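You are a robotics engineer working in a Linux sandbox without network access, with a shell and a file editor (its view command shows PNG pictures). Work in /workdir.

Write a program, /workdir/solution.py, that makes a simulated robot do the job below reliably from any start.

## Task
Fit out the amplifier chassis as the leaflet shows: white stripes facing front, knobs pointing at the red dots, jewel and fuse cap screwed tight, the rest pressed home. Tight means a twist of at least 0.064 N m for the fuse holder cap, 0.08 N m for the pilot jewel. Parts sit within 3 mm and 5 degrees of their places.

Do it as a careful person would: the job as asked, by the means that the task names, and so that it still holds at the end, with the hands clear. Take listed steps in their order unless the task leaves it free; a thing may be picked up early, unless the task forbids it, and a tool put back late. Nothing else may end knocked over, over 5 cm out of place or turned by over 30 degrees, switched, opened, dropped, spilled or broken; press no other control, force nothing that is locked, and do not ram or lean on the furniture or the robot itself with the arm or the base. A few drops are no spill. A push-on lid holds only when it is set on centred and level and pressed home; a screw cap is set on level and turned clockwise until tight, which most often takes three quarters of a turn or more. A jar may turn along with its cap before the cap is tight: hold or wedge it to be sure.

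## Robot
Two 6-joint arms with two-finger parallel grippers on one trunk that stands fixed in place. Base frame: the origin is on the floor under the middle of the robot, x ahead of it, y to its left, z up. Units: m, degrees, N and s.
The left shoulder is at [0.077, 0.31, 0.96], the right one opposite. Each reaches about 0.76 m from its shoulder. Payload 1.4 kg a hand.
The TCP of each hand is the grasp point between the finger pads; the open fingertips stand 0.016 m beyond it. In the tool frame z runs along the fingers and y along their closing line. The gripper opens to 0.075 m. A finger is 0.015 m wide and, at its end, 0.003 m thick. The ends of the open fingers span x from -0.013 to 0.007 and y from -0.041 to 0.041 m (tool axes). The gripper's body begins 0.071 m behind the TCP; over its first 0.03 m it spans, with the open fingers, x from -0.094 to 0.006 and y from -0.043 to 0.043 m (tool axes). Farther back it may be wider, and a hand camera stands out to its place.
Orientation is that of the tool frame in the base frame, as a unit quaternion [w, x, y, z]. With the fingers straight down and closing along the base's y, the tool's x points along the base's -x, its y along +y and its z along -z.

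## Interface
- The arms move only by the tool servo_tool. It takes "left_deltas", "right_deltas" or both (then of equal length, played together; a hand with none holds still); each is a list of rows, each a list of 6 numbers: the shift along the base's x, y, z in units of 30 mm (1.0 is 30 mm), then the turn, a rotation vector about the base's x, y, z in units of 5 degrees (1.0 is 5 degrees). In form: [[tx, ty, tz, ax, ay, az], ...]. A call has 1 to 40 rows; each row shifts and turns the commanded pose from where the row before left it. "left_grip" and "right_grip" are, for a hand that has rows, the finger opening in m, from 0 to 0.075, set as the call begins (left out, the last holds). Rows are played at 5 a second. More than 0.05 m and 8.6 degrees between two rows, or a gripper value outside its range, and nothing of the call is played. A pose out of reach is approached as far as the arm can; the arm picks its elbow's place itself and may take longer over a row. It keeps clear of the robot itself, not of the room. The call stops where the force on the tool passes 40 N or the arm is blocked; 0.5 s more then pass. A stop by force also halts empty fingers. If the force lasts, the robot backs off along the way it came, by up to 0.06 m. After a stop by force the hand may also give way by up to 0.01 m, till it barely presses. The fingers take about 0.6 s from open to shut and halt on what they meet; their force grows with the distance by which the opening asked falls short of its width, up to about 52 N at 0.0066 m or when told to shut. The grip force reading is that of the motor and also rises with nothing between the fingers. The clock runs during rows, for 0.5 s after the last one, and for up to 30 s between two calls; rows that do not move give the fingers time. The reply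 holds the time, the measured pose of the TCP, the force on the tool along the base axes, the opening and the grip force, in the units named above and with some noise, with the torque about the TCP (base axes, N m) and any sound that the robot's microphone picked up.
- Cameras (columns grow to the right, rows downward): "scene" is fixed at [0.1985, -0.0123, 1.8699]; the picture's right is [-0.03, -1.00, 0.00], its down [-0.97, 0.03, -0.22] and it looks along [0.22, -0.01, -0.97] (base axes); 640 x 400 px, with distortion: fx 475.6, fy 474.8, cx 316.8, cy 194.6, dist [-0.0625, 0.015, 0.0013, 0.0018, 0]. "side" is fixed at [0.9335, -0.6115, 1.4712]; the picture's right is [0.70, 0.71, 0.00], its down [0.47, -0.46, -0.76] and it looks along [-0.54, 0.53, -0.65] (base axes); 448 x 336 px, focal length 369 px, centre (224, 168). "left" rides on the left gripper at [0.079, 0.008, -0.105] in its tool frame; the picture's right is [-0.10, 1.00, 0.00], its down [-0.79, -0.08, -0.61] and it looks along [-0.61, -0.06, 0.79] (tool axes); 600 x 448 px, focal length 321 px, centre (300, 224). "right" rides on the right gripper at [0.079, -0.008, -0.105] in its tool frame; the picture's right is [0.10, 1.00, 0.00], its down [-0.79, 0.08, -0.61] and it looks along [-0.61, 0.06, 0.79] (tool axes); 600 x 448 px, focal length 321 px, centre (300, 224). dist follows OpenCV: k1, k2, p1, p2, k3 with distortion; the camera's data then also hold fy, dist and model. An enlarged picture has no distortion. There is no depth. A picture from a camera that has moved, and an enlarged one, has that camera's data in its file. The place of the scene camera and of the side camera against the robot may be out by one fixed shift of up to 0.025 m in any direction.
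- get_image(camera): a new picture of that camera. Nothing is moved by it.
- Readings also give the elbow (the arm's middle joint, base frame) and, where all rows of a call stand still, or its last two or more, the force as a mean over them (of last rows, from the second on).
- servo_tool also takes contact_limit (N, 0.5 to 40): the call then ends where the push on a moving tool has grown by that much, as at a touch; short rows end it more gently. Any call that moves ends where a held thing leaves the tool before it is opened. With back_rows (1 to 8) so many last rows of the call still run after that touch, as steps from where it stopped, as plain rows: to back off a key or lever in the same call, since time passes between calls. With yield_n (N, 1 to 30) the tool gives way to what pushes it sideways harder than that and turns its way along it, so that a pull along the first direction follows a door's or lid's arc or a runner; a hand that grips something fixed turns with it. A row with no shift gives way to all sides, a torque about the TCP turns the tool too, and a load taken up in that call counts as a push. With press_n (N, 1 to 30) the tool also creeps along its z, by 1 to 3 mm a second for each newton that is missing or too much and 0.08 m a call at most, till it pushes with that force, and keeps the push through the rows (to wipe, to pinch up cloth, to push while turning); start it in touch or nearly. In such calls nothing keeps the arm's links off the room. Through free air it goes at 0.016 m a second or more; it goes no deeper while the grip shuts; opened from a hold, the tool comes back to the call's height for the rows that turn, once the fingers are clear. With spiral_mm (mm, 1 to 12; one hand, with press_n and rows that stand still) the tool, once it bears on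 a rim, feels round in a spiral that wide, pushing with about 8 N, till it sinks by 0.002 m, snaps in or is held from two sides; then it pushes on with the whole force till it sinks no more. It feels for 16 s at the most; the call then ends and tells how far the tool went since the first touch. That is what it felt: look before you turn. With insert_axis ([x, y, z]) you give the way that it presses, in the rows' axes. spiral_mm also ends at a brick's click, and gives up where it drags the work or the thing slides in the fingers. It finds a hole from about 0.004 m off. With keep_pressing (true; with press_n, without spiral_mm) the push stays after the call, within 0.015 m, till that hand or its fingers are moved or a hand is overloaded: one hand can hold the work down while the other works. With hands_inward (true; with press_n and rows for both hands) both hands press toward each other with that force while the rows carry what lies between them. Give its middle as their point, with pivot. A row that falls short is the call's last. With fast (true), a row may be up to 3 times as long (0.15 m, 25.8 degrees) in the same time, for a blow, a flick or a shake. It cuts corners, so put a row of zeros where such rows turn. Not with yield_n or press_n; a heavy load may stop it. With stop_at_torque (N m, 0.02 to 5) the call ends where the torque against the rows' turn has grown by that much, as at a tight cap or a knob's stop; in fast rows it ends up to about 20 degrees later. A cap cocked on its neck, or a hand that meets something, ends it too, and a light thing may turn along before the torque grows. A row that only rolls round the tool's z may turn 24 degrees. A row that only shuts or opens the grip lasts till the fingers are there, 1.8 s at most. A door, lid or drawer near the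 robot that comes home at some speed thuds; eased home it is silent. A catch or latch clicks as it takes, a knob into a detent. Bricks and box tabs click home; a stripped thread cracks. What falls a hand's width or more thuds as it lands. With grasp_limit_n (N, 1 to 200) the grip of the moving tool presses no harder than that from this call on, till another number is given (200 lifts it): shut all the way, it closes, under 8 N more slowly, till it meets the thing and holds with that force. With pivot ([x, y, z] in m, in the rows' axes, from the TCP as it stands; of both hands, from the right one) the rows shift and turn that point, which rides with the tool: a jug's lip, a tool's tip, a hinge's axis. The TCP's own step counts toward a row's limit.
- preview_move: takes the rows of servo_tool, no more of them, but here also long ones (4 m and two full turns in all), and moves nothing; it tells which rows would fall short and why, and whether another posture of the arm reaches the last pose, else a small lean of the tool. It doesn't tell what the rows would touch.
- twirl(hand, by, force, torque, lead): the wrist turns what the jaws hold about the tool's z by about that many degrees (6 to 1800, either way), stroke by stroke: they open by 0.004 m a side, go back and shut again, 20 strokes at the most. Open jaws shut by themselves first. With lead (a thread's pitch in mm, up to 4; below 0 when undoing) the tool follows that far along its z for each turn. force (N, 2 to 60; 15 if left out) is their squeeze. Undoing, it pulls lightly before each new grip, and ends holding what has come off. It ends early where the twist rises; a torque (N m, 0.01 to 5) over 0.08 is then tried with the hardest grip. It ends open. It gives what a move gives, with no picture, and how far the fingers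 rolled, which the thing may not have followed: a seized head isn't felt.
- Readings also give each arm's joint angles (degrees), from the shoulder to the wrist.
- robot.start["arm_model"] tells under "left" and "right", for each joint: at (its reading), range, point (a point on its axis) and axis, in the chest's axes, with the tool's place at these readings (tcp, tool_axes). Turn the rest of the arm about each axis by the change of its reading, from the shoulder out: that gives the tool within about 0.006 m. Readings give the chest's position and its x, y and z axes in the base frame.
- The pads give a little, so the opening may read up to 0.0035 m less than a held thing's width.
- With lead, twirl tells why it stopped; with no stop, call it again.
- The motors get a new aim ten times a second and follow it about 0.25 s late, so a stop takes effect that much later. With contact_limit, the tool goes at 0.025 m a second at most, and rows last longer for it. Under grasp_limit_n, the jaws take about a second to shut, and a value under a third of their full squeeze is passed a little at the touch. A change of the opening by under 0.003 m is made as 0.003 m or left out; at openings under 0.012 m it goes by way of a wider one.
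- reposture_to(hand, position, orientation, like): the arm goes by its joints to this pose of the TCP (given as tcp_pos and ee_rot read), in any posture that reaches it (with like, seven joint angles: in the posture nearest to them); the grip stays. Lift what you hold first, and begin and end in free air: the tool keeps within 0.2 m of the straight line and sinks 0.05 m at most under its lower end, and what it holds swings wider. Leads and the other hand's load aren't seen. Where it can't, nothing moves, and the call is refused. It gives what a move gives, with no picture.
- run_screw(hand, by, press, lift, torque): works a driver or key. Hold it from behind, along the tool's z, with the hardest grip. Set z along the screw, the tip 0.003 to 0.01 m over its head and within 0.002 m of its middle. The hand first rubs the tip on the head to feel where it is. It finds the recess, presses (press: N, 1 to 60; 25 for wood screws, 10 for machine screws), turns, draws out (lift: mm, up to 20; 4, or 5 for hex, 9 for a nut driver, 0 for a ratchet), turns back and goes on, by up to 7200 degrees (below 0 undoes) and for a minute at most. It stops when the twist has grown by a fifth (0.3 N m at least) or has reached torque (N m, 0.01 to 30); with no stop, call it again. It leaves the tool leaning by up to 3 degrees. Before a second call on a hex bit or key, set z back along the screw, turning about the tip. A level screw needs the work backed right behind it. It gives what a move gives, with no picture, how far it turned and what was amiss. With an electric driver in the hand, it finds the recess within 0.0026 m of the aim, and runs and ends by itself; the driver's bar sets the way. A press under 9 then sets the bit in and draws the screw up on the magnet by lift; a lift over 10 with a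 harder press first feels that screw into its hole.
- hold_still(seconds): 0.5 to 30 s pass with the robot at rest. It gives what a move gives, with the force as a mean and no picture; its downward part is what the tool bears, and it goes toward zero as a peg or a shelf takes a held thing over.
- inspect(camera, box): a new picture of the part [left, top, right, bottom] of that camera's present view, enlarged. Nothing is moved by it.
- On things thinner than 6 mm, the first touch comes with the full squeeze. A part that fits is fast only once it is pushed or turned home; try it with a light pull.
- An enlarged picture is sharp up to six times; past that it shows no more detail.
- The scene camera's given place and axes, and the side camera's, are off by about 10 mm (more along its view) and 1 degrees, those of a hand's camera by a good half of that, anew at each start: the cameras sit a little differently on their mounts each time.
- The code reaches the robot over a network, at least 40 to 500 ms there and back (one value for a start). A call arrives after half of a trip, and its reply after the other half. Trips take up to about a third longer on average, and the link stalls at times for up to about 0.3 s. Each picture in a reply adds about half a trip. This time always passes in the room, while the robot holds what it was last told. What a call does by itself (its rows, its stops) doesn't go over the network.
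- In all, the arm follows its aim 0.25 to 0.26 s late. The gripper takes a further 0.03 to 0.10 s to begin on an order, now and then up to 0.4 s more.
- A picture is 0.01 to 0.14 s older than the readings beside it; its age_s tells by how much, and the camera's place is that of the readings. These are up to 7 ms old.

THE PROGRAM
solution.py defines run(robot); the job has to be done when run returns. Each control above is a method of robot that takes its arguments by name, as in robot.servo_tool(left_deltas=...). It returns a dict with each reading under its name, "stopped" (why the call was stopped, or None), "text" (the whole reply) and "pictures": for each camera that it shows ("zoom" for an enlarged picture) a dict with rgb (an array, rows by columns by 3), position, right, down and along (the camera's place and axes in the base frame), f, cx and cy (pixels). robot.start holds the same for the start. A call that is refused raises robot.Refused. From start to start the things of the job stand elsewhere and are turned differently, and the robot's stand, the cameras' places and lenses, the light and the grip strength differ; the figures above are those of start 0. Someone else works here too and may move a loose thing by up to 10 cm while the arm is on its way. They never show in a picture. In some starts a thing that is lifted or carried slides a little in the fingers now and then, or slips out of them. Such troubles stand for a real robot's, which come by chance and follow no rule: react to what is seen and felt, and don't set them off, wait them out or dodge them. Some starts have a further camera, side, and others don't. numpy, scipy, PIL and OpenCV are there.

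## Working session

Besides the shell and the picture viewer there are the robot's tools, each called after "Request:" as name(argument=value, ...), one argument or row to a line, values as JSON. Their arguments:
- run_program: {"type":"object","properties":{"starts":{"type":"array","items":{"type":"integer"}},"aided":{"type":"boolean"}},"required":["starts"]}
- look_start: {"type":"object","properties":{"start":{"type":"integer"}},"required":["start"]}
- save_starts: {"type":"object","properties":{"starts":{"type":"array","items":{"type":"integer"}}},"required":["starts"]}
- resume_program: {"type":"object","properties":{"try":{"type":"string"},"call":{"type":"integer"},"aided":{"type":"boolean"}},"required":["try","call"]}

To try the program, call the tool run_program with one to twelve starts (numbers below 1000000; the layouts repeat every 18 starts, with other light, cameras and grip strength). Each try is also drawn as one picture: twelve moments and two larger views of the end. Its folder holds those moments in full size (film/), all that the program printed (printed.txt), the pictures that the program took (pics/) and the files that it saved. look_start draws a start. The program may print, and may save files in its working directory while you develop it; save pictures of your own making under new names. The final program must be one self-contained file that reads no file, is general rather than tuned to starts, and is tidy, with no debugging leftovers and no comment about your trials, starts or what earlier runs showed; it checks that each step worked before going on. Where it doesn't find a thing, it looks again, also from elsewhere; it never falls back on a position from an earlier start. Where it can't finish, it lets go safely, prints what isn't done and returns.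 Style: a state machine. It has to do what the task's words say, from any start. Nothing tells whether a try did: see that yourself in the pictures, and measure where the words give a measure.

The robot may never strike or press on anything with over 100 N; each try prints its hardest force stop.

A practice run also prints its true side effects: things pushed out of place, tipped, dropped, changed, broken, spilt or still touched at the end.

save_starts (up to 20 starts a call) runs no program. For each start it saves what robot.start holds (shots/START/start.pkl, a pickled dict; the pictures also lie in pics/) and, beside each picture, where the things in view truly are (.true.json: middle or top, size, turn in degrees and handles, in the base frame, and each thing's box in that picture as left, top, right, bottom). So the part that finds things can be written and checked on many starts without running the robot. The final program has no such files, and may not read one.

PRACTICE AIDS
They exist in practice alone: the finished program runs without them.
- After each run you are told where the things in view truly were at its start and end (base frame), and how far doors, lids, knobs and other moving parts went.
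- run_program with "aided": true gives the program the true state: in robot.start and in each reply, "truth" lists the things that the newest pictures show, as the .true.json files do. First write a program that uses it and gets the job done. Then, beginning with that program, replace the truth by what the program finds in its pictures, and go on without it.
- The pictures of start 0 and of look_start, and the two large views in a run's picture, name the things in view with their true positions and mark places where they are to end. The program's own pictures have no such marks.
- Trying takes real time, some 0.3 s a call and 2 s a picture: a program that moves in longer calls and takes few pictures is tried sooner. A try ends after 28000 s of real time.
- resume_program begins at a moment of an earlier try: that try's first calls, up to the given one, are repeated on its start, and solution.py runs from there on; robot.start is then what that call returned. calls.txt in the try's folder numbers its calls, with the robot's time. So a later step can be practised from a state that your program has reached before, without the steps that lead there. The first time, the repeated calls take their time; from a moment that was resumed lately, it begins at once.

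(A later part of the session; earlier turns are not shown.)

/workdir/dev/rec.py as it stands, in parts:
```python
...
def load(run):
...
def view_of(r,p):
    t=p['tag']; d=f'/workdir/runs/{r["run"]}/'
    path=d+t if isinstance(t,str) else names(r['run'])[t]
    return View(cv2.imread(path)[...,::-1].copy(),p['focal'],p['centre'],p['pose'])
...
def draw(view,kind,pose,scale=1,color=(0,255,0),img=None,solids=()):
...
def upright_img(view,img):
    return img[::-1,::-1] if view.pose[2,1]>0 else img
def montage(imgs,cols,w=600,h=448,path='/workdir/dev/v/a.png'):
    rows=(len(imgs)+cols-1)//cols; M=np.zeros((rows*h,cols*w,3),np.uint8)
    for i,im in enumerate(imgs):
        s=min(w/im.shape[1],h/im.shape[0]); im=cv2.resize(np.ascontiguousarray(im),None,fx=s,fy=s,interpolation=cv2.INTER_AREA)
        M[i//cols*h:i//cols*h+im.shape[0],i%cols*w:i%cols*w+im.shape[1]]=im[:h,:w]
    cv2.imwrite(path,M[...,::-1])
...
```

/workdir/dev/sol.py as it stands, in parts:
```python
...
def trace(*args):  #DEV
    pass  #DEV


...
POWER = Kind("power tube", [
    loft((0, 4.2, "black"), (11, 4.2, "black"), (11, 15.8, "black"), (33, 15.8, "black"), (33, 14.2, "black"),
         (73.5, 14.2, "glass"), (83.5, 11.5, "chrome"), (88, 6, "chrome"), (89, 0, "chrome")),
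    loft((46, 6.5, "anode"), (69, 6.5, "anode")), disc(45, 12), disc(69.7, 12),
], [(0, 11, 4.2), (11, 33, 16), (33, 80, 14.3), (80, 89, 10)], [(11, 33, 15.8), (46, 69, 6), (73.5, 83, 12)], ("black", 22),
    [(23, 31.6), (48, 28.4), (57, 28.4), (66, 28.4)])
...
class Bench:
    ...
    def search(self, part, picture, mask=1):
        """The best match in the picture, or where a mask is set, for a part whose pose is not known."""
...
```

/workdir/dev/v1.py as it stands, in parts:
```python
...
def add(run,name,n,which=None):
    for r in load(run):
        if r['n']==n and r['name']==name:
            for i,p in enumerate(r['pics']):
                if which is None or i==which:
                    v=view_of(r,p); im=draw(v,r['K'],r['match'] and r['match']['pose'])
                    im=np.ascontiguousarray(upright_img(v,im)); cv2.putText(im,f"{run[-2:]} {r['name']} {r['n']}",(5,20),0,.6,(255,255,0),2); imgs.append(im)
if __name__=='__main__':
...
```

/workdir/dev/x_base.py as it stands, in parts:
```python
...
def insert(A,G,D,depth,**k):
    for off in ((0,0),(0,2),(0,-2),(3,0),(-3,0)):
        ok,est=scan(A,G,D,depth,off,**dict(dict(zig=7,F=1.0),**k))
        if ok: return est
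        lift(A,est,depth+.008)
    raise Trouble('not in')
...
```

```bash
cd /workdir; cat dev/rec.py; grep -H "^  held" runs/03[012]_start*/trace.txt | python3 -c "
import sys,re,numpy as np
rows=[]
for l in sys.stdin:
    m=re.search(r'runs/(\S+)/trace.txt:  held (.*?) \[(.*?)\] ax .* e(\S+) c(\S+) s(\S+) moved \[(.*?)\] (\d+)d ERR \[(.*?)\] tilt (\d+)/(\d+)',l)
    if not m: continue
    mv=np.array(m[7].split(),float); er=np.array(m[9].split(),float)
    rows.append((m[1],m[2],float(m[4]),float(m[5]),float(m[6]),mv,int(m[8]),er,int(m[10]),int(m[11])))
print(len(rows))
for r in rows:
    if np.linalg.norm(r[7])>4.2 and np.linalg.norm(r[7])<50 or r[2]<.13 or np.linalg.norm(r[5])>6 or r[6]>12: print(*r)
import collections
for k in set(r[1] for r in rows):
    e=np.array([r[2:4] for r in rows if r[1]==k]); print(k,len(e),np.percentile(e[:,0],[0,5,25,50]).round(2),np.percentile(e[:,1],[0,5,25,50]).round(2))
" | cut -c1-160
```

```text
import sys,pickle,os,glob
sys.path.insert(0,'/workdir/dev')
from sol import *
import sol
np.set_printoptions(precision=3,suppress=True,linewidth=170)
def load(run):
    out=[]
    with open(f'/workdir/runs/{run}/records.pkl','rb') as f:
        while True:
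            try: r=pickle.load(f)
            except EOFError: break
            r['run']=run; r['K']=KINDS[r['kind']]
            if 'solids' in r: r['solids']=[Solid(*s) for s in r['solids']]
            out.append(r)
    return out
import functools
@functools.cache
def names(run):
    calls=[int(l.split()[0]) for l in open(f'/workdir/runs/{run}/calls.txt') if 'inspect' in l]
    return dict(zip(calls,sorted(glob.glob(f'/workdir/runs/{run}/pics/*_zoom.png'),key=lambda p:int(os.path.basename(p).split('_')[0]))))
def view_of(r,p):
    t=p['tag']; d=f'/workdir/runs/{r["run"]}/'
    path=d+t if isinstance(t,str) else names(r['run'])[t]
    return View(cv2.imread(path)[...,::-1].copy(),p['focal'],p['centre'],p['pose'])
def pictures(r): return [Picture(view_of(r,p),p['white'],p['balls']) for p in r['pics']]
def draw(view,kind,pose,scale=1,color=(0,255,0),img=None,solids=()):
    if img is None: img=cv2.resize(view.rgb,None,fx=scale,fy=scale,interpolation=cv2.INTER_CUBIC)
    if pose is not None:
        L=Look(Picture(view,np.array([200,200,200.])),kind,pose)
        for u,v in (view.project(carry(pose,L.points))+.5)*scale-.5: cv2.circle(img,(int(round(u)),int(round(v))),1,color,-1)
    for s in solids:
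        pts=s.corners()
        for u,v in (view.project(pts)+.5)*scale-.5:
            if abs(u)<5000 and abs(v)<5000: cv2.circle(img,(int(round(u)),int(round(v))),1,(255,255,0),-1)
    return img
def upright_img(view,img):
    return img[::-1,::-1] if view.pose[2,1]>0 else img
def montage(imgs,cols,w=600,h=448,path='/workdir/dev/v/a.png'):
    rows=(len(imgs)+cols-1)//cols; M=np.zeros((rows*h,cols*w,3),np.uint8)
    for i,im in enumerate(imgs):
        s=min(w/im.shape[1],h/im.shape[0]); im=cv2.resize(np.ascontiguousarray(im),None,fx=s,fy=s,interpolation=cv2.INTER_AREA)
        M[i//cols*h:i//cols*h+im.shape[0],i%cols*w:i%cols*w+im.shape[1]]=im[:h,:w]
    cv2.imwrite(path,M[...,::-1])
if __name__=='__main__':
    run=sys.argv[1]; ns=[int(x) for x in sys.argv[2:]]
    R=load(run)
    if not ns:
        print([(r['name'],r['n']) for r in R if r['name'] in('held','seated','seen')]); sys.exit()
    imgs=[]
    for r in R:
        if r['n'] in ns and r['name']!='refit':
            for p in r['pics']:
                v=view_of(r,p); im=draw(v,r['K'],r['match'] and r['match']['pose'],solids=FITTINGS[2:])
                im=np.ascontiguousarray(upright_img(v,im)); cv2.putText(im,f"{r['name']} {r['n']}",(5,20),0,.6,(255,255,0),2); imgs.append(im)
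    montage(imgs,min(3,len(imgs)))
594
030_start41 can capacitor 0.19 0.49 1.0 [-0.8 -1.3  4.5] 1 [-3.4 -1.8  1.7] 1 1
030_start53 tube shield 0.12 0.39 0.94 [-1.  -0.3 -1.8] 2 [1.1 0.  1.8] 3 178
030_start53 tube shield 0.38 0.36 1.0 [ 2.4 -1.9  0.4] 4 [ 2.2 -3.6  0.7] 4 1
030_start53 can capacitor 0.16 0.2 0.99 [ 3.7 -2.  -1.3] 5 [ 5.4 -1.6 -1.3] 5 2
031_start38 tube shield 0.13 0.04 0.99 [ 2.2  2.  -0.6] 1 [-0.4  1.5 -4.7] 2 1
031_start43 tube shield 0.42 0.64 0.93 [-0.6 -0.3  0.3] 2 [-1.6 -2.5 -4.4] 2 1
031_start43 tube shield 0.3 -0.11 0.89 [ 1.  -0.7 -0.3] 1 [-0.2 -0.7 -5.5] 1 0
031_start57 preamp tube 0.16 0.26 0.97 [-2.3 -2.7 -4. ] 6 [-2.1 -2.9 -3.8] 6 2
031_start57 mains fuse 0.29 0.03 0.72 [ 1.4 -0.3 -0. ] 3 [-0.6  0.  -6.5] 4 1
031_start57 mains fuse 0.29 -0.04 0.7 [ 0.1 -0.4 -0.2] 2 [-1.   2.2 -5.9] 3 6
031_start64 tube shield 0.14 -0.0 0.96 [ 1.6 -0.7 -0.4] 1 [ 0.3 -0.2 -4.6] 1 0
032_start42 power tube 0.07 0.54 0.99 [ 2.3 -1.3 -0.4] 6 [ 0.3  1.2 23.2] 5 2
032_start42 power tube 0.16 0.48 0.94 [ 4.3 -1.   3.7] 9 [ 0.9  1.3 10.6] 8 170
032_start42 power tube 0.14 0.4 0.93 [-3.1  1.1  0.2] 2 [-0.6  3.1  9.7] 1 178
032_start44 rectifier tube 0.08 0.66 0.99 [  0.6   0.1 -11.5] 2 [-1.9  0.9 12.9] 1 1
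032_start48 tube shield 0.12 -0.0 0.98 [ 1.8  1.4 -0.6] 2 [-1.3  0.9 -3.4] 2 1
preamp tube 94 [0.16 0.23 0.28 0.33] [0.22 0.28 0.5  0.56]
tube shield 150 [0.12 0.14 0.18 0.21] [-0.27 -0.13  0.    0.14]
rectifier tube 41 [0.08 0.18 0.21 0.23] [0.31 0.42 0.59 0.66]
fuse holder cap 26 [0.33 0.36 0.4  0.46] [0.58 0.62 0.7  0.76]
pilot bulb 25 [0.14 0.17 0.29 0.32] [-0.84 -0.78 -0.71 -0.59]
mains fuse 35 [0.23 0.26 0.33 0.44] [-0.1  -0.09  0.06  0.25]
pointer knob 94 [0.19 0.28 0.35 0.4 ] [0.   0.14 0.26 0.36]
pilot jewel 32 [0.18 0.26 0.36 0.42] [-0.33 -0.3  -0.23  0.02]
power tube 69 [0.07 0.18 0.23 0.26] [0.4  0.5  0.63 0.69]
can capacitor 28 [0.16 0.19 0.23 0.27] [0.11 0.13 0.29 0.42]
```

```bash
cd /workdir; python3 dev/rec.py 032_start42; python3 - <<'E'
import sys; sys.path.insert(0,'dev')
from rec import *
imgs=[]
for run,sel in (('032_start42',lambda r:r['name']=='held' and r['K'] is POWER and r['n']<210 or r['name']=='seen' and 238<r['n']<243),('032_start44',lambda r:r['name']=='held' and r['match']['edges']<.1)):
  for r in load(run):
    if sel(r):
        for p in r['pics']:
            v=view_of(r,p); im=draw(v,r['K'],r['match']['pose']); im=np.ascontiguousarray(upright_img(v,im)); cv2.putText(im,f"{run[-2:]} {r['name']} {r['n']}",(5,20),0,.6,(255,255,0),2); imgs.append(im)
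montage(imgs,3,500,374)
E
grep -n -B14 -A22 "e0.08 c0.66" runs/032_start44/trace.txt | cut -c1-170
```

```text
[('seen', 60), ('seen', 62), ('seen', 86), ('seen', 88), ('held', 101), ('held', 109), ('seated', 114), ('seated', 128), ('seated', 140), ('seated', 152), ('seated', 164), ('seated', 181), ('seen', 191), ('seen', 192), ('seen', 194), ('held', 205), ('seen', 227), ('seen', 229), ('seen', 239), ('seen', 241), ('held', 254), ('held', 263), ('seated', 280), ('seen', 291), ('seen', 315), ('seen', 317), ('held', 328), ('held', 336), ('seated', 341), ('seated', 356), ('seated', 369), ('seated', 390), ('seated', 404), ('seated', 418), ('seated', 432), ('seated', 444), ('seated', 458), ('seated', 475), ('seen', 531), ('seen', 544), ('seen', 546), ('seen', 586), ('seen', 588), ('seen', 624), ('seen', 626)]
39-== choose rectifier tube #57 t=90
40-  refit rectifier tube [ -1.3 350.2   1.5] ax [0. 0. 1.] e0.21 c0.51 s1.00 moved [0.5 0.5 0. ] 0d ERR [ 0.7  0.2 -1.5] tilt 0/0 yaw -90.0
41-  seen rectifier tube [ -1.5 350.3   2.3] ax [-0.   -0.01  1.  ] e0.21 c0.55 s1.00 moved [-0.2  0.1  0.8] 3d ERR [ 0.5  0.3 -0.7] tilt 0/0 yaw -90.0
42-plan rectifier tube [ -1. 350.   1.] left slant 42 tool [-1.  0. 59.] roll 0.00 start 0.05 total 0.48 direct
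43-== pick rectifier tube #58 t=90
44-  refit rectifier tube [ -1.2 349.9   1.5] ax [0. 0. 1.] e0.12 c0.52 s1.00 moved [ 0.2 -0.3  0. ] 0d ERR [ 0.8 -0.1 -1.5] tilt 0/0 yaw -90.0
45-  seen rectifier tube [ -1.7 349.6   3.7] ax [ 0. -0.  1.] e0.30 c0.61 s0.95 moved [-0.5 -0.3  2.2] 2d ERR [ 0.3 -0.4  0.7] tilt 0/0 yaw -90.0
46-    approach 36 off [-1.  -2.6  1.3  0.2  0.1 -0.1]
47-    approach 23 off [-1.5  0.5 -1.4 -0.1 -0.1  0.2]
48-    approach 11 off [ 1.2  1.   0.2 -0.1 -0.2  0.2]
49-    approach 0 off [ 0.5  0.   1.   0.2  0.1 -0.2]
50-  grip 35.3 of 36.8 off [ 0.7 -0.   0.8  0.1  0.  -0.2]
51-== seat rectifier tube #66 t=137
52-  bearings right 10 [ 0.2 -0.4 -0.   0.  -0.1 -0.1]
53:  held rectifier tube [58.1 51.9 79.9] ax [ 0.   -0.02  1.  ] e0.08 c0.66 s0.99 moved [  0.6   0.1 -11.5] 2d ERR [-1.9  0.9 12.9] tilt 1/1 yaw -125.0
54-    approach 13 off [-1.5  1.4  0.9  0.1  0.2  0.2]
55-    approach 7 off [-1.3  0.5  6.4  0.1  0.2  0.2]
56-    approach 4 off [-1.6 -0.4 10.  -0.2 -0.  -0.2]
57-!! Trouble something is in the hand's way #75
58-== recover rectifier tube #75 t=153
59-== put_down rectifier tube #78 t=161
60-    approach 13 off [ 0.4 -0.9 11.5 -0.1  0.2 -0.2]
61-    approach 7 off [ 3.   0.7 16.1  0.4 -0.9 -0.2]
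62-!! Trouble something is in the hand's way #81
63-== recover rectifier tube #81 t=167
64-== survey rectifier tube #83 t=170
65-  drift 64 [[-0.1, -0.1], [-0.1, -0.0]]
66-== choose rectifier tube #92 t=175
67-  refit rectifier tube [ -0.9 350.1   1.5] ax [0. 0. 1.] e0.22 c0.55 s1.00 moved [0.2 0.2 0. ] 0d ERR [ 0.1  0.1 -1.5] tilt 0/0 yaw -84.0
68-  seen rectifier tube [ -1.1 350.    2. ] ax [-0. -0.  1.] e0.22 c0.51 s1.00 moved [-0.2 -0.1  0.5] 0d ERR [-0.1 -0.  -1. ] tilt 0/0 yaw -84.0
69-plan rectifier tube [ -1. 350.   1.] left slant 42 tool [-1.  0. 59.] roll 0.00 start 0.05 total 0.48 direct
70-== pick rectifier tube #93 t=175
71-  refit rectifier tube [ -0.9 350.    1.5] ax [0. 0. 1.] e0.14 c0.59 s1.00 moved [ 0.1 -0.   0. ] 0d ERR [ 0.1  0.  -1.5] tilt 0/0 yaw -84.0
72-  seen rectifier tube [ -0.7 349.7   2.9] ax [0.01 0.   1.  ] e0.26 c0.65 s0.93 moved [ 0.1 -0.3  1.4] 1d ERR [ 0.3 -0.3 -0.1] tilt 1/0 yaw -84.0
73-    approach 36 off [-0.9  0.2 -0.2  0.3  0.   0.3]
74-    approach 23 off [ 0.9 -2.   1.  -0.5  0.  -0.1]
75-    approach 11 off [-0.4 -1.9  0.2  0.   0.3 -0.1]
```

View /workdir/dev/v/a.png

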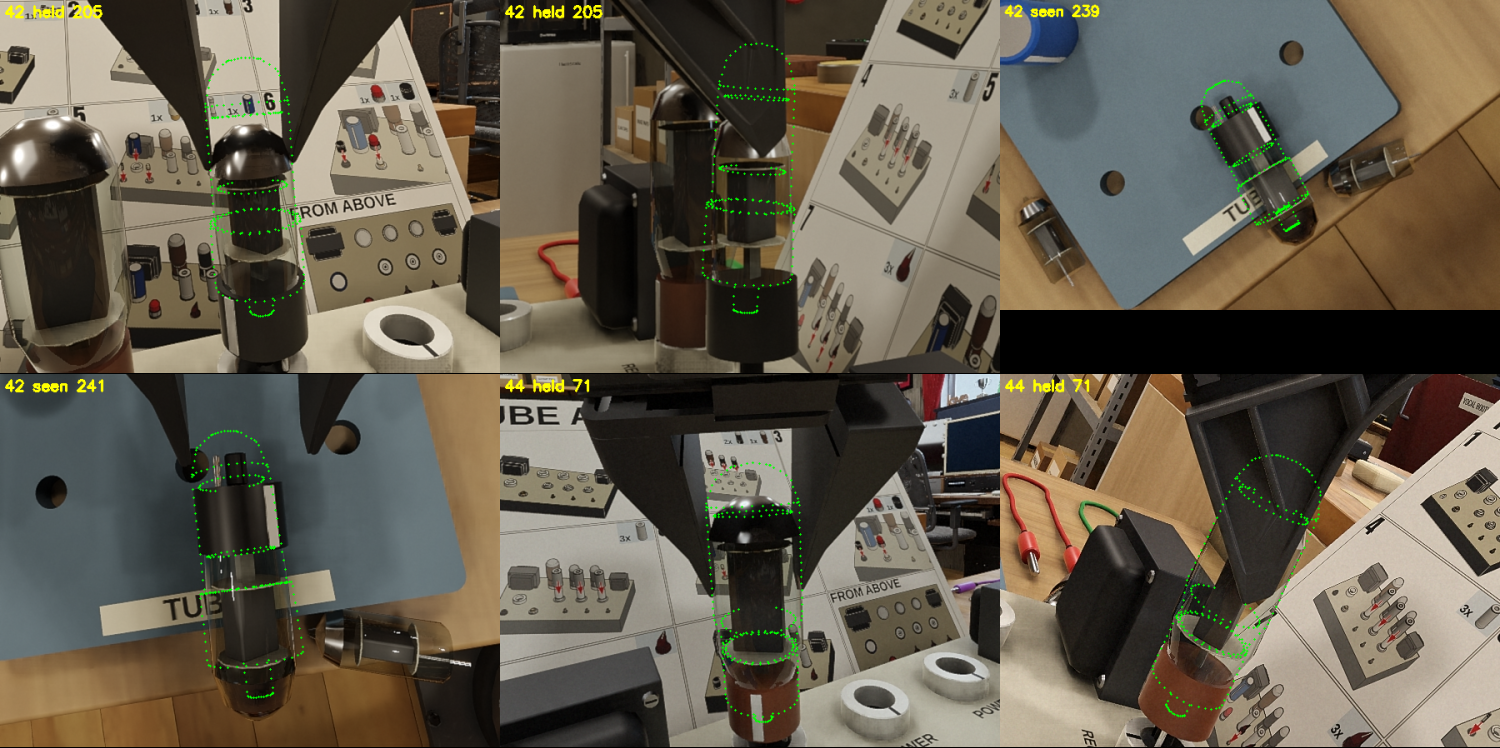

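```bash
cd /workdir; grep -H -B3 "left the tool" runs/03[012]_start*/trace.txt | cut -c6-200 | grep -v "^$" | head -50; grep -H "heard" runs/03[012]_start*/trace.txt | grep -v snap | cut -c6-150 | head -20; grep -H "!!" runs/032_start4[0457]/trace.txt | cut -c6-150
```

```text
030_start46/trace.txt-    approach 11 off [-0.8  0.8  0.1  0.3  0.3  0.4]
030_start46/trace.txt-    approach 0 off [ 1.7 -1.5  1.1 -0.1 -0.7 -0.3]
030_start46/trace.txt-  grip 25.9 of 26.8 off [ 0.2  0.8 -1.3 -0.1 -0.4 -0.1]
030_start46/trace.txt:!! Stopped stopped in row 3 (right hand): the held thing left the tool; the commanded pose is now the measured one #611
030_start53/trace.txt-    approach 0 off [ 0.5 -0.1  0.5  0.3 -0.2  0.2]
030_start53/trace.txt-  grip 26.4 of 26.8 off [ 0.8  0.4  0.2  0.1 -0.1  0.1]
030_start53/trace.txt-== put_down tube shield #779 t=1149
030_start53/trace.txt:!! Stopped stopped in row 19 (right hand): the held thing left the tool; the commanded pose is now the measured one #781
030_start53/trace.txt-    approach 0 off [ 0.2 -0.1  0.1 -0.   0.1  0.3]
030_start53/trace.txt-  grip 26.1 of 26.8 off [-0.9 -0.  -0.5 -0.   0.1 -0.1]
030_start53/trace.txt-== seat tube shield #968 t=1479
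030_start53/trace.txt:!! Stopped stopped in row 5 (right hand): the held thing left the tool; the commanded pose is now the measured one #970
032_start47/trace.txt-    approach 0 off [ 1.4  0.6 -0.6 -0.1 -0.3  0.3]
032_start47/trace.txt-  grip 31.2 of 31.6 off [ 0.4 -0.5  0.3  0.2  0.3  0.3]
032_start47/trace.txt-== put_down power tube #196 t=322
032_start47/trace.txt:!! Stopped stopped in row 1 (left hand): the held thing left the tool; the commanded pose is now the measured one #198
032_start48/trace.txt-!! Trouble the shield is held upside down #594
032_start48/trace.txt-== recover tube shield #594 t=837
032_start48/trace.txt-== put_down tube shield #597 t=845
032_start48/trace.txt:!! Stopped stopped in row 9 (right hand): the held thing left the tool; the commanded pose is now the measured one #599
030_start41/trace.txt:   >>> # 508 ['heard: thud']
032_start44/trace.txt:!! Trouble something is in the hand's way #75
032_start44/trace.txt:!! Trouble something is in the hand's way #81
032_start44/trace.txt:!! Trouble something is in the hand's way #563
032_start44/trace.txt:!! Trouble the part can't go in as it is held #762
032_start45/trace.txt:!! Trouble the part can't go in as it is held #803
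032_start47/trace.txt:!! Stopped stopped in row 1 (left hand): the held thing left the tool; the commanded pose is now the measured one #198
```

```bash
cd /workdir; grep -n "==\|!!\|plan \|>>>\|DROP\|search\|gone" runs/032_start2/trace.txt | cut -c1-200 | sed -n '20,200p' | grep -v "== survey\|== choose\|== pick\|== seat\|== tick" | head -70
```

```text
48:DROPPED [('pointer knob', array([ -64., -250.,  -33.]), 0, -94.0, [0.021, 0.033, 0.018]), ('pointer knob', array([-142.,  -43.,  -50.]), 108, 97.0, [0.021, 0.033, 0.018])]
51:plan pointer knob [ -75. -370.  -33.] right slant 21 tool [-4.  0. 25.] roll 0.00 start 0.45 total 1.05 direct
59:DROP cost 0.05208980966994406
60:DROPPED [('pointer knob', array([ -64., -250.,  -33.]), 0, -94.0, [0.021, 0.033, 0.018]), ('pointer knob', array([-142.,  -43.,  -50.]), 108, 97.0, [0.021, 0.033, 0.018])]
63:plan pointer knob [ -67. -250.  -33.] right slant 21 tool [-4.  0. 25.] roll 0.00 start 0.45 total 1.05 direct
71:DROP cost 0.046949361270501117
72:DROPPED [('pointer knob', array([-168.,  -19.,  -50.]), 108, 109.0, [0.021, 0.033, 0.018]), ('pointer knob', array([-142.,  -40.,  -49.]), 108, 7.0, [0.021, 0.033, 0.018])]
75:plan mains fuse [-127. -246.  -37.] right slant 35 tool [-3.  0. 34.] roll 0.00 start 0.15 total 0.68 direct
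83:DROP cost 0.050303114663874444
84:DROPPED [('mains fuse', array([-154.,   38.,  -55.]), 90, -138.0, [0.006, 0.006, 0.032])]
87:  search pointer knob [-169.5  -20.7  -48.6] ax [-0.77  0.56 -0.3 ] e0.36 c0.70 s1.00 ERR [-1.5 -1.7  1.4] tilt 107/108 yaw 109.0
88:  search pointer knob [-143.6  -37.9  -48.7] ax [-0.89 -0.34 -0.29] e0.37 c0.61 s1.00 ERR [-1.6  2.1  0.3] tilt 107/108 yaw 7.0
89:  search pointer knob [-144.7 -171.2  -48.5] ax [ 0.08  0.94 -0.32] e0.34 c0.61 s1.00 ERR [  -2.7 -131.2    0.5] tilt 109/108 yaw 7.0
90:  search mains fuse [-154.6   38.3  -54.9] ax [-0.68  0.73 -0.  ] e0.25 c0.24 s1.00 ERR [-0.6  0.3  0.1] tilt 90/90 yaw -138.0
94:plan mains fuse [-155.   38.  -55.] right slant 63 tool [-14.   0.  34.] roll 0.00 start 2.35 total 4.90 direct
99:plan mains fuse [-154.   37.  -55.] right slant 90 tool [-14.   0.  16.] roll 0.00 start 1.96 total 10.77 via [-210. -150.  -55.] [-0.5  0.9  0. ]
105:  search mains fuse [-157.6   46.   -42. ] ax [0. 0. 1.] e0.19 c0.24 s1.00 ERR [-3.6  8.  13. ] tilt 0/90 yaw -138.0
109:== look_around mains fuse #137 t=289
110:  search mains fuse [-285.8  323.4  -54.9] ax [ 0.54 -0.84  0.  ] e0.18 c0.97 s1.00 ERR [-131.8  285.4    0.1] tilt 90/90 yaw -138.0
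114:== look_around mains fuse #140 t=298
115:  search mains fuse [-53.2 205.  -54.9] ax [ 1. -0.  0.] e0.21 c0.65 s1.00 ERR [100.8 167.    0.1] tilt 90/90 yaw -138.0
119:== drag mains fuse #145 t=312
123:== drag mains fuse #147 t=320
125:!! Trouble no way to get at the part #147
126:== recover mains fuse #147 t=320
129:  gone mains fuse e-0.08 c-0.21 s1.00
130:  search mains fuse [-154.7   38.3  -54.9] ax [-0.68  0.73  0.  ] e0.25 c0.23 s1.00 ERR [-0.7  0.3  0.1] tilt 90/90 yaw -138.0
134:plan mains fuse [-155.   39.  -55.] right slant 90 tool [-14.   0.  30.] roll 0.00 start 1.96 total 10.77 via [-210. -150.  -55.] [-0.5  0.9  0. ]
139:plan mains fuse [-153.   37.  -54.] right slant 63 tool [-14.   0.  34.] roll 0.00 start 2.33 total 4.88 direct
158:== fasten mains fuse #183 t=397
167:== inspect mains fuse #196 t=423
181:plan pointer knob [-170.  -21.  -49.] right slant 70 tool [  2. -12.  13.] roll 0.00 start 3.73 total 7.88 direct
199:== fasten pointer knob #234 t=498
210:== inspect pointer knob #248 t=524
214:== fasten pointer knob #251 t=526
221:!! Trouble the fingers missed the part #259
222:== recover pointer knob #259 t=538
225:== inspect pointer knob #269 t=547
229:== fasten pointer knob #272 t=556
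245:   >>> # 284 ['heard: snap']
247:== inspect pointer knob #286 t=584
255:plan pointer knob [-144.  -38.  -49.] left slant 70 tool [ 2. 12. 13.] roll 0.00 start 2.93 total 7.19 direct
260:plan pointer knob [-141.  -42.  -49.] left slant 70 tool [  2. -12.  13.] roll 0.00 start 3.57 total 8.81 direct
265:plan pointer knob [-143.  -38.  -49.] left slant 70 tool [ 2. 12. 13.] roll 0.00 start 3.04 total 7.30 direct
283:== fasten pointer knob #325 t=671
297:   >>> # 338 ['heard: snap']
299:== inspect pointer knob #340 t=700
307:plan pointer knob [-144. -171.  -49.] right slant 100 tool [ 2. 10.  7.] roll 0.00 start 1.56 total 11.02 via [-175. -100.  -49.] [-0.8  0.5 -0.3]
313:  search pointer knob [ 73.3 397.6 -48.5] ax [ 0.95 -0.01 -0.32] e0.18 c0.54 s0.97 ERR [133.3 409.6 -60.5] tilt 109/0 yaw -90.0
317:== drag pointer knob #362 t=732
321:== drag pointer knob #364 t=754
323:!! Trouble no way to get at the part #364
324:== recover pointer knob #364 t=754
330:== drag pointer knob #373 t=768
334:== drag pointer knob #375 t=784
336:!! Trouble no way to get at the part #375
337:== recover pointer knob #375 t=784
343:== drag pointer knob #384 t=797
347:== drag pointer knob #386 t=813
349:!! Trouble no way to get at the part #386
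350:== recover pointer knob #386 t=813
356:== drag pointer knob #395 t=826
360:== drag pointer knob #397 t=842
362:!! Trouble no way to get at the part #397
363:== recover pointer knob #397 t=842
369:== drag pointer knob #406 t=854
373:== drag pointer knob #408 t=869
375:!! Trouble no way to get at the part #408
376:== recover pointer knob #408 t=869
382:== drag pointer knob #417 t=882
```

```bash
cd /workdir; sed -n '99,139p;305,328p' runs/032_start2/trace.txt | cut -c1-190; python3 dev/rec.py 032_start2 | cut -c1-900
```

```text
plan mains fuse [-154.   37.  -55.] right slant 90 tool [-14.   0.  16.] roll 0.00 start 1.96 total 10.77 via [-210. -150.  -55.] [-0.5  0.9  0. ]
== pick mains fuse #126 t=274
  refit mains fuse [-154.2   36.4  -54.8] ax [-0.67  0.74 -0.  ] e0.17 c0.07 s1.00 moved [-0.7 -0.6  0.1] 180d ERR [-0.2 -1.6  0.2] tilt 90/90 yaw -138.0
  seen mains fuse [-154.    38.3  -53.7] ax [-0.67  0.74 -0.01] e0.21 c0.08 s1.00 moved [0.2 1.9 1.1] 0d ERR [-0.   0.3  1.3] tilt 91/90 yaw -138.0
== survey mains fuse #128 t=280
  drift 64 [[-0.0, 0.1], [0.1, 0.1]]
  search mains fuse [-157.6   46.   -42. ] ax [0. 0. 1.] e0.19 c0.24 s1.00 ERR [-3.6  8.  13. ] tilt 0/90 yaw -138.0
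== choose mains fuse #136 t=289
  refit mains fuse [-155.5   46.9  -42. ] ax [0. 0. 1.] e0.12 c-0.07 s1.00 moved [2.2 0.9 0. ] 0d ERR [-1.5  8.9 13. ] tilt 0/90 yaw -138.0
  seen mains fuse [-155.4   46.9  -42. ] ax [-0.  0.  1.] e0.12 c-0.08 s1.00 moved [0. 0. 0.] 0d ERR [-1.4  8.9 13. ] tilt 0/90 yaw -138.0
== look_around mains fuse #137 t=289
  search mains fuse [-285.8  323.4  -54.9] ax [ 0.54 -0.84  0.  ] e0.18 c0.97 s1.00 ERR [-131.8  285.4    0.1] tilt 90/90 yaw -138.0
  refit mains fuse [-284.3  324.6  -54.9] ax [-0.48  0.88  0.  ] e0.20 c1.00 s0.99 moved [1.5 1.1 0. ] 180d ERR [-130.3  286.6    0.1] tilt 90/90 yaw -138.0
  seen mains fuse [-284.2  324.6  -54.8] ax [-0.48  0.88  0.  ] e0.20 c1.00 s0.99 moved [0.  0.  0.1] 0d ERR [-130.2  286.6    0.2] tilt 90/90 yaw -138.0
== choose mains fuse #140 t=298
== look_around mains fuse #140 t=298
  search mains fuse [-53.2 205.  -54.9] ax [ 1. -0.  0.] e0.21 c0.65 s1.00 ERR [100.8 167.    0.1] tilt 90/90 yaw -138.0
  refit mains fuse [-55.5 205.8 -54.9] ax [ 1. -0.  0.] e0.28 c0.67 s1.00 moved [-2.3  0.7  0. ] 0d ERR [ 98.5 167.8   0.1] tilt 90/90 yaw -138.0
  seen mains fuse [-55.5 205.8 -54.9] ax [ 1. -0. -0.] e0.28 c0.67 s1.00 moved [ 0. -0.  0.] 0d ERR [ 98.5 167.8   0.1] tilt 90/90 yaw -138.0
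== choose mains fuse #145 t=312
== drag mains fuse #145 t=312
  refit mains fuse [-56.  205.8 -54.9] ax [ 1.  0. -0.] e0.14 c0.52 s1.00 moved [-0.5  0.  -0. ] 0d ERR [ 98.  167.8   0.1] tilt 90/90 yaw -138.0
  seen mains fuse [-56.4 209.2 -55. ] ax [ 1. -0.  0.] e0.30 c0.43 s1.00 moved [-0.3  3.5 -0.1] 0d ERR [ 97.6 171.2   0. ] tilt 90/90 yaw -138.0
== choose mains fuse #147 t=320
== drag mains fuse #147 t=320
drag
!! Trouble no way to get at the part #147
== recover mains fuse #147 t=320
== survey mains fuse #147 t=320
  drift 64 [[0.0, 0.0], [0.1, 0.1]]
  gone mains fuse e-0.08 c-0.21 s1.00
  search mains fuse [-154.7   38.3  -54.9] ax [-0.68  0.73  0.  ] e0.25 c0.23 s1.00 ERR [-0.7  0.3  0.1] tilt 90/90 yaw -138.0
== choose mains fuse #155 t=332
  refit mains fuse [-155.1   38.8  -54.9] ax [ 0.69 -0.73  0.  ] e0.30 c0.13 s1.00 moved [-0.4  0.5  0. ] 180d ERR [-1.1  0.8  0.1] tilt 90/90 yaw -138.0
  seen mains fuse [-155.1   38.8  -55.1] ax [ 0.69 -0.73  0.01] e0.30 c0.13 s1.00 moved [-0.1  0.  -0.2] 0d ERR [-1.1  0.8 -0.1] tilt 90/90 yaw -138.0
plan mains fuse [-155.   39.  -55.] right slant 90 tool [-14.   0.  30.] roll 0.00 start 1.96 total 10.77 via [-210. -150.  -55.] [-0.5  0.9  0. ]
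== pick mains fuse #156 t=332
  refit mains fuse [-153.    37.   -53.9] ax [-0.67  0.74 -0.06] e0.22 c0.08 s1.00 moved [ 2.  -1.7  1. ] 176d ERR [ 1.  -1.   1.1] tilt 94/90 yaw -138.0
  seen mains fuse [-153.1   37.1  -54. ] ax [-0.67  0.74 -0.07] e0.27 c0.11 s1.00 moved [-0.   0.1 -0.1] 0d ERR [ 0.9 -0.9  1. ] tilt 94/90 yaw -138.0
== choose mains fuse #158 t=349
plan mains fuse [-153.   37.  -54.] right slant 63 tool [-14.   0.  34.] roll 0.00 start 2.33 total 4.88 direct
  drift 64 [[-0.0, 0.1], [0.1, 0.1]]
== choose pointer knob #351 t=709
plan pointer knob [-144. -171.  -49.] right slant 100 tool [ 2. 10.  7.] roll 0.00 start 1.56 total 11.02 via [-175. -100.  -49.] [-0.8  0.5 -0.3]
== pick pointer knob #351 t=709
  refit pointer knob [-146.8 -171.3  -48.5] ax [ 0.07  0.94 -0.32] e0.15 c0.60 s1.00 moved [-3.1  0.2  0. ] 1d ERR [-86.8 -97.3 -60.5] tilt 109/0 yaw -91.0
  seen pointer knob [-145.8 -170.3  -49.3] ax [ 0.11  0.95 -0.3 ] e0.14 c0.73 s1.00 moved [ 1.   0.9 -0.9] 3d ERR [-85.8 -96.3 -61.3] tilt 107/0 yaw -91.0
== survey pointer knob #353 t=724
  drift 64 [[-0.0, 0.1], [0.1, 0.1]]
  search pointer knob [ 73.3 397.6 -48.5] ax [ 0.95 -0.01 -0.32] e0.18 c0.54 s0.97 ERR [133.3 409.6 -60.5] tilt 109/0 yaw -90.0
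== choose pointer knob #361 t=732
  refit pointer knob [ 77.1 397.2 -48.6] ax [-0.95  0.03 -0.31] e0.14 c0.43 s1.00 moved [ 3.9 -0.4 -0.1] 143d ERR [137.1 409.2 -60.6] tilt 108/0 yaw -90.0
  seen pointer knob [ 77.2 397.2 -48.6] ax [-0.95  0.03 -0.31] e0.14 c0.43 s1.00 moved [ 0.   0.  -0.1] 0d ERR [137.2 409.2 -60.6] tilt 108/0 yaw -90.0
== drag pointer knob #362 t=732
  refit pointer knob [ 77.1 398.3 -48.7] ax [-0.96  0.02 -0.29] e0.20 c0.49 s1.00 moved [-0.   1.1 -0.1] 1d ERR [137.1 410.3 -60.7] tilt 107/0 yaw -90.0
  seen pointer knob [ 77.  399.5 -48.3] ax [-0.96  0.02 -0.29] e0.28 c0.55 s1.00 moved [-0.1  1.1  0.3] 0d ERR [137.  411.5 -60.3] tilt 107/0 yaw -90.0
== choose pointer knob #364 t=754
== drag pointer knob #364 t=754
drag
!! Trouble no way to get at the part #364
== recover pointer knob #364 t=754
== survey pointer knob #364 t=754
  drift 64 [[-0.0, 0.1], [0.1, 0.1]]
== choose pointer knob #372 t=768
  refit pointer knob [ 75.  406.1 -49. ] ax [0. 0. 1.] e0.13 c0.60 s0.99 moved [-2.1  7.8 -0.3] 180d ERR [135.  418.1 -61. ] tilt 0/0 yaw -90.0
[('seen', 55), ('seen', 57), ('seen', 70), ('seen', 72), ('seen', 87), ('seen', 89), ('seen', 102), ('seen', 104), ('seen', 124), ('seen', 126), ('seen', 128), ('seen', 137), ('seen', 140), ('seen', 145), ('seen', 147), ('seen', 156), ('seen', 158), ('seen', 160), ('held', 173), ('held', 181), ('seated', 199), ('seen', 208), ('seen', 209), ('seen', 210), ('seen', 212), ('held', 225), ('held', 232), ('held', 245), ('seated', 251), ('seated', 272), ('held', 280), ('seated', 289), ('seen', 299), ('seen', 301), ('seen', 303), ('held', 316), ('held', 323), ('held', 335), ('seated', 343), ('seen', 353), ('seen', 362), ('seen', 364), ('seen', 373), ('seen', 375), ('seen', 384), ('seen', 386), ('seen', 395), ('seen', 397), ('seen',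 406), ('seen', 408), ('seen', 417), ('seen', 419), ('seen', 428), ('seen', 430), ('seen', 439), ('seen', 441), ('seen', 450), ('seen', 452)]
```

```bash
cd /workdir; python3 - <<'E'
import sys; sys.path.insert(0,'dev')
from rec import *
imgs=[]
for r in load('032_start2'):
    if r['name']=='seen' and r['n'] in (128,353,364,301,212,145):
        for p in r['pics']:
            v=view_of(r,p); im=draw(v,r['K'],r['match']['pose']); im=np.ascontiguousarray(upright_img(v,im)); cv2.putText(im,f"{r['name']} {r['n']} e{r['match']['edges']:.2f}",(5,20),0,.6,(255,255,0),2); imgs.append(im)
montage(imgs,3,500,374)
E
sed -n '181,229p' runs/032_start2/trace.txt | cut -c1-190
```

```text
plan pointer knob [-170.  -21.  -49.] right slant 70 tool [  2. -12.  13.] roll 0.00 start 3.73 total 7.88 direct
== pick pointer knob #210 t=433
  refit pointer knob [-170.   -20.7  -48.7] ax [-0.79  0.53 -0.3 ] e0.26 c0.79 s1.00 moved [-0.1 -0.1  0. ] 1d ERR [-2.  -1.7  1.3] tilt 107/108 yaw 109.0
  seen pointer knob [-170.2  -21.5  -49.3] ax [-0.8   0.52 -0.31] e0.31 c0.86 s1.00 moved [-0.2 -0.8 -0.6] 1d ERR [-2.2 -2.5  0.7] tilt 108/108 yaw 109.0
    approach 36 off [-0.1  2.8  1.7  0.4  0.1  0. ]
    approach 23 off [-0.6 -0.8  0.5  0.3  0.1  0.2]
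    approach 11 off [-0.5 -0.2  1.2 -0.1  0.1  0. ]
    approach 0 off [-1.5 -0.7 -1.2 -0.3  0.   0.1]
  grip 32.3 of 33.0 off [ 2.2  0.6  0.6 -0.  -0.1 -0.2]
== seat pointer knob #220 t=467
  bearings left 12 [-0.1  0.1  0.2  0.  -0.   0. ]
  held pointer knob [-61.1 -10.   43.7] ax [0.03 0.02 1.  ] e0.20 c0.33 s0.96 moved [ 1.6  0.5 -0.3] 2d ERR [-3.1  2.  -0.3] tilt 2/0 yaw -116.0
    approach 13 off [-1.9  1.1  0.5  0.1  0.1  0.1]
    approach 7 off [-0.8  0.  -1.1 -0.   0.2  0. ]
    approach 4 off [ 0.5 -0.2  1.4  0.1  0.1 -0.1]
    rubbed [0. 0.] [-1.6 -1.1 -8.6]
  felt [-1.6 -1.1  4.9]
  held pointer knob [-62.5 -12.   13.7] ax [-0.   -0.03  1.  ] e0.19 c0.48 s0.69 moved [0.9 0.3 0.9] 3d ERR [-2.5  2.   0.7] tilt 2/1 yaw -115.0
== fasten pointer knob #234 t=498
  stroke 36 of 36 right slant 21 [-4.  0. 25.]
    approach 36 off [-0.4  2.5  1.9  0.3 -0.3  0.2]
    approach 23 off [-0.8  0.2  0.9  0.2 -0.1 -0.2]
    approach 11 off [ 0.5 -0.7 -1.  -0.3  0.5  0.2]
    approach 0 off [-0.7  1.1 -0.5 -0.1  0.2  0. ]
  grip 12.7 of 14.0 off [-0.7 -0.4 -0.4 -0.2  0.3  0. ]
    twist left 0.3
  held pointer knob [-62.3 -11.9  13.2] ax [0.04 0.   1.  ] e0.42 c0.32 s0.84 moved [ 0.7 -0.   1.2] 9d ERR [-3.3  0.1  0.2] tilt 2/0 yaw -80.0
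  knob off -8.9
    twist left -0.1
== inspect pointer knob #248 t=524
  bearings right 10 [ 0.  -0.1  0.  -0.  -0.   0. ]
  seated pointer knob [-62.1 -12.   12.8] ax [ 0. -0.  1.] e0.44 c0.51 s1.00 moved [-0.1 -0.  -0.2] 1d ERR [-2.1  1.  -0.2] tilt 0/0 yaw -89.0
  angle 1.0
== fasten pointer knob #251 t=526
  stroke -1 of -1 right slant 14 [-2.  0. 24.]
    approach 36 off [ 0.4  0.7  4.   0.2 -0.2 -0.3]
    approach 23 off [ 0.2  1.3  0.1  0.1 -0.2  0.1]
    approach 11 off [-1.5  0.5 -0.7 -0.1 -0.   0.2]
    approach 0 off [-1.3 -0.2 -0.5 -0.2  0.1  0.1]
  grip 19.8 of 14.0 off [-0.8 -0.9 -1.3  0.1  0.4 -0.1]
!! Trouble the fingers missed the part #259
== recover pointer knob #259 t=538
== survey pointer knob #261 t=541
  drift 64 [[-0.0, 0.0], [0.1, 0.1]]
== inspect pointer knob #269 t=547
  bearings right 11 [-0.  -0.  -0.1 -0.  -0.  -0. ]
  seated pointer knob [-62.  -11.6  13.4] ax [0. 0. 1.] e0.41 c0.46 s1.00 moved [-0.   0.4  1. ] 1d ERR [-2.   0.4  0.4] tilt 0/0 yaw -89.0
  angle 1.5
== fasten pointer knob #272 t=556
```

View /workdir/dev/v/a.png

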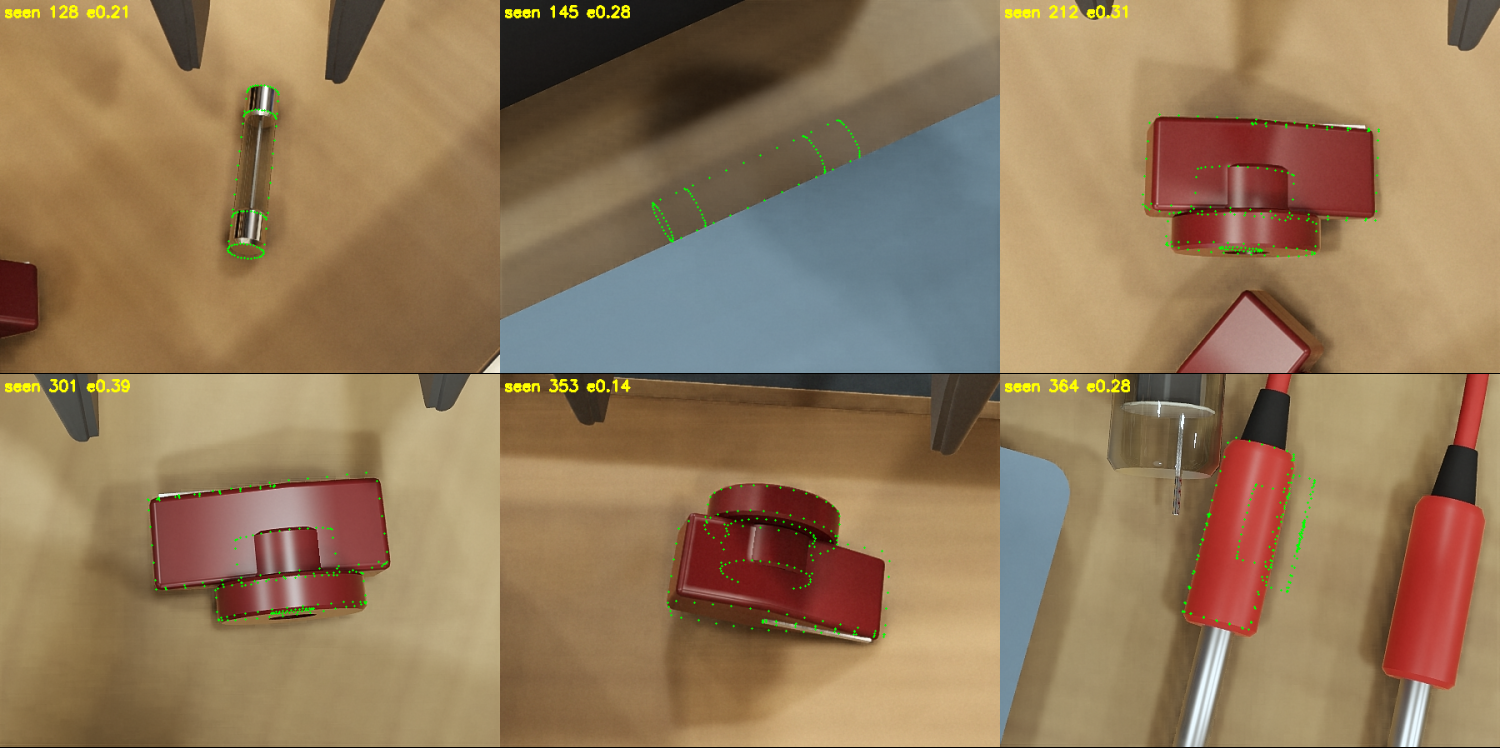

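```bash
cd /workdir; for p in "032_start44 762" "032_start45 803" "031_start57 801" "031_start64 971"; do set -- $p; echo "--- $p"; grep -B16 "#$2\$" runs/$1/trace.txt | grep -v "approach\|bearings" | cut -c1-180 | tail -8; done;  echo; grep -B14 -A8 "way #563" runs/032_start44/trace.txt | cut -c1-180; echo;  grep -B12 -A3 "way #1104" runs/031_start64/trace.txt | cut -c1-180
```

```text
--- 032_start44 762
plan pilot bulb [-123. -322.  -38.] right slant 42 tool [-7.  0. 27.] roll 0.00 start 0.66 total 1.64 direct
== pick pilot bulb #749 t=1284
  refit pilot bulb [-123.1 -321.4  -38. ] ax [0. 0. 1.] e0.32 c0.95 s0.87 moved [-0.3  0.3  0. ] 0d ERR [-0.1  0.6  0. ] tilt 0/0 yaw -90.0
  seen pilot bulb [-123.8 -322.   -38.4] ax [ 0. -0.  1.] e0.53 c0.99 s0.73 moved [-0.7 -0.6 -0.4] 0d ERR [-0.8 -0.  -0.4] tilt 0/0 yaw -90.0
  grip 10.9 of 12.0 off [ 0.6  0.1  1.1 -0.1 -0.2 -0.1]
== seat pilot bulb #757 t=1302
  held pilot bulb [-60.4  73.9  44.8] ax [-0.05 -0.05  1.  ] e0.37 c-0.42 s0.84 moved [ 1.8  1.4 -0.3] 4d ERR [ 2.6  1.9 -0.2] tilt 4/1 yaw -91.0
!! Trouble the part can't go in as it is held #762
--- 032_start45 803
plan pilot jewel [-158. -333.  -30.] right slant 70 tool [-9.  0. 14.] roll -0.17 start 1.00 total 2.38 direct
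== pick pilot jewel #789 t=1235
  refit pilot jewel [-158.  -333.1  -30. ] ax [ 0.89  0.45 -0.  ] e0.26 c0.79 s1.00 moved [-0.3 -0.6  0.1] 2d ERR [-0.  -0.1 -0. ] tilt 90/95 yaw -47.0
  seen pilot jewel [-158.5 -334.2  -30.5] ax [ 0.89  0.46 -0.01] e0.44 c0.77 s1.00 moved [-0.5 -1.  -0.5] 1d ERR [-0.5 -1.2 -0.5] tilt 90/95 yaw -47.0
  grip 22.9 of 23.6 off [-0.9 -0.6  0.1 -0.   0.2  0.3]
== seat pilot jewel #798 t=1252
  held pilot jewel [-62.9  73.7  46.3] ax [0.08 0.04 1.  ] e0.26 c0.07 s0.98 moved [-0.7 -0.3  0.3] 5d ERR [ 0.1 -1.3 -0.7] tilt 5/6 yaw -124.0
!! Trouble the part can't go in as it is held #803
--- 031_start57 801
  grip 5.2 of 6.2 off [-1.6  1.1 -4.3  0.   0.2  0. ]
== seat mains fuse #786 t=1260
  held mains fuse [-65.6 150.   49.5] ax [-0.06 -0.    1.  ] e0.29 c0.03 s0.72 moved [ 1.4 -0.3 -0. ] 3d ERR [-0.6  0.  -6.5] tilt 4/1 yaw -40.0
    rubbed [0. 0.] [-6.   0.1 -5.9]
  felt [-6.   0.1  4.1]
  held mains fuse [-73.  150.2  20.1] ax [0.06 0.   1.  ] e0.29 c-0.04 s0.70 moved [ 0.1 -0.4 -0.2] 2d ERR [-1.   2.2 -5.9] tilt 3/6 yaw -40.0
  held mains fuse [-73.  150.2  49.3] ax [0.13 0.01 0.99] e0.44 c0.09 s0.64 moved [ 0.8 -0.3  5.3] 4d ERR [ 0.   2.2 -0.7] tilt 8/7 yaw -41.0
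!! Trouble the part can't go in as it is held #801
--- 031_start64 971
plan pilot jewel [-179. -364.  -30.] right slant 70 tool [-6.  0. 13.] roll -0.00 start 0.82 total 1.94 direct
== pick pilot jewel #958 t=1340
  refit pilot jewel [-179.1 -363.8  -30.1] ax [ 0.72 -0.7  -0.02] e0.36 c0.63 s1.00 moved [0.1 0.2 0.1] 2d ERR [-0.1  0.2 -0.1] tilt 91/95 yaw 36.0
  seen pilot jewel [-179.3 -363.5  -29.7] ax [ 0.72 -0.69  0.01] e0.42 c0.70 s1.00 moved [-0.2  0.2  0.4] 2d ERR [-0.3  0.5  0.3] tilt 89/95 yaw 36.0
  grip 22.7 of 23.6 off [-0.5  0.3  0.8 -0.2 -0.1  0.1]
== seat pilot jewel #966 t=1352
  held pilot jewel [-63.   74.8  49.8] ax [0.11 0.08 0.99] e0.31 c-0.06 s0.93 moved [ 1.   0.3 -0.3] 8d ERR [ 1.  -1.2 -0.2] tilt 8/6 yaw -166.0
!! Trouble the part can't go in as it is held #971

== choose tube shield #550 t=936
plan tube shield [ -70. -462.  -44.] right slant 90 tool [-6.  0. 12.] roll -0.00 start 0.39 total 3.77 via [-210. -100.  -45.] [0.5 0.9 0. ]
== pick tube shield #550 t=936
  bead 3.3
  refit tube shield [ -68.7 -463.1  -44.5] ax [ 0.87 -0.49  0.  ] e0.08 c0.70 s1.00 moved [ 1.1 -1.6 -0.2] 1d ERR [ 1.3 -1.1 -0.5] tilt 90/90 yaw 60.0
  seen tube shield [ -68.6 -463.2  -43.5] ax [ 0.87 -0.5  -0.01] e0.20 c0.76 s1.00 moved [ 0.1 -0.1  1. ] 1d ERR [ 1.4 -1.2  0.5] tilt 91/90 yaw 60.0
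    approach 36 off [ 2.2  0.   3.8  0.2 -0.5 -0.2]
    approach 23 off [-0.9  0.4  0.3  0.  -0.   0.1]
    approach 11 off [-1.7  0.8 -1.6  0.   0.1  0.2]
    approach 0 off [-0.9  0.8 -0.6  0.   0.5  0.2]
  grip 25.8 of 26.8 off [ 0.  -0.4 -0.9 -0.1  0.3 -0. ]
== put_down tube shield #560 t=960
    approach 20 off [ 20.6 -15.   31.3  -2.9  -5.   -0.8]
    approach 11 off [ 18.7 -13.4  39.8  -3.3  -4.8   0.1]
!! Trouble something is in the hand's way #563
== recover tube shield #563 t=967
== survey tube shield #565 t=970
  drift 64 [[-0.1, -0.1], [-0.1, -0.0]]
  gone tube shield e-0.00 c-0.12 s1.00
  search tube shield [-234.6 -135.8  -43.5] ax [ 0.76  0.65 -0.03] e0.30 c0.71 s1.00 ERR [-0.6  0.2  0.5] tilt 92/90 yaw 131.0
  search tube shield [-226.3 -190.   -44.5] ax [-0.93 -0.37 -0.  ] e0.32 c0.67 s1.00 ERR [-0.3  1.   0.5] tilt 90/90 yaw 112.0
== choose tube shield #574 t=976
  refit tube shield [-233.8 -135.9  -44.5] ax [ 0.75  0.66 -0.  ] e0.22 c0.68 s1.00 moved [ 0.8 -0.1 -1. ] 2d ERR [ 0.2  0.1 -0.5] tilt 90/90 yaw 131.0

    rubbed [-0.3  1.1] [-1.8  0.2 -1. ]
    rubbed [-1.3 -0.8] [-3.1 -0.6 -1. ]
  felt [-3.1 -0.6  9. ]
    sink 1.5 N [-3.  -0.6  8.5]
    sink 4 N [-3.2 -1.1  7.8]
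  held fuse holder cap [-69.8 148.4  17.7] ax [ 0.01 -0.    1.  ] e0.39 c0.69 s0.92 moved [ 1.5  0.2 -0.6] 1d ERR [ 1.2  0.4 -2.3] tilt 1/0 yaw 24.0
== screw fuse holder cap #1097 t=1595
  stroke -175 of -1120 left slant 35 [-3. -1. 19.]
    approach 36 off [-2.2 -1.3 -0.3 -0.3  0.1 -0.1]
    approach 23 off [ 1.  -0.5  1.5  0.1 -0.1 -0.1]
    approach 11 off [-1.1 -0.7  4.9  0.4  0.5 -0.6]
    approach 0 off [-4.  -4.6 12.2  0.5  0.6 -1.2]
!! Trouble something is in the hand's way #1104
== recover fuse holder cap #1104 t=1607
== survey fuse holder cap #1106 t=1610
  drift 64 [[-0.1, -0.1], [0.0, -0.1]]
```

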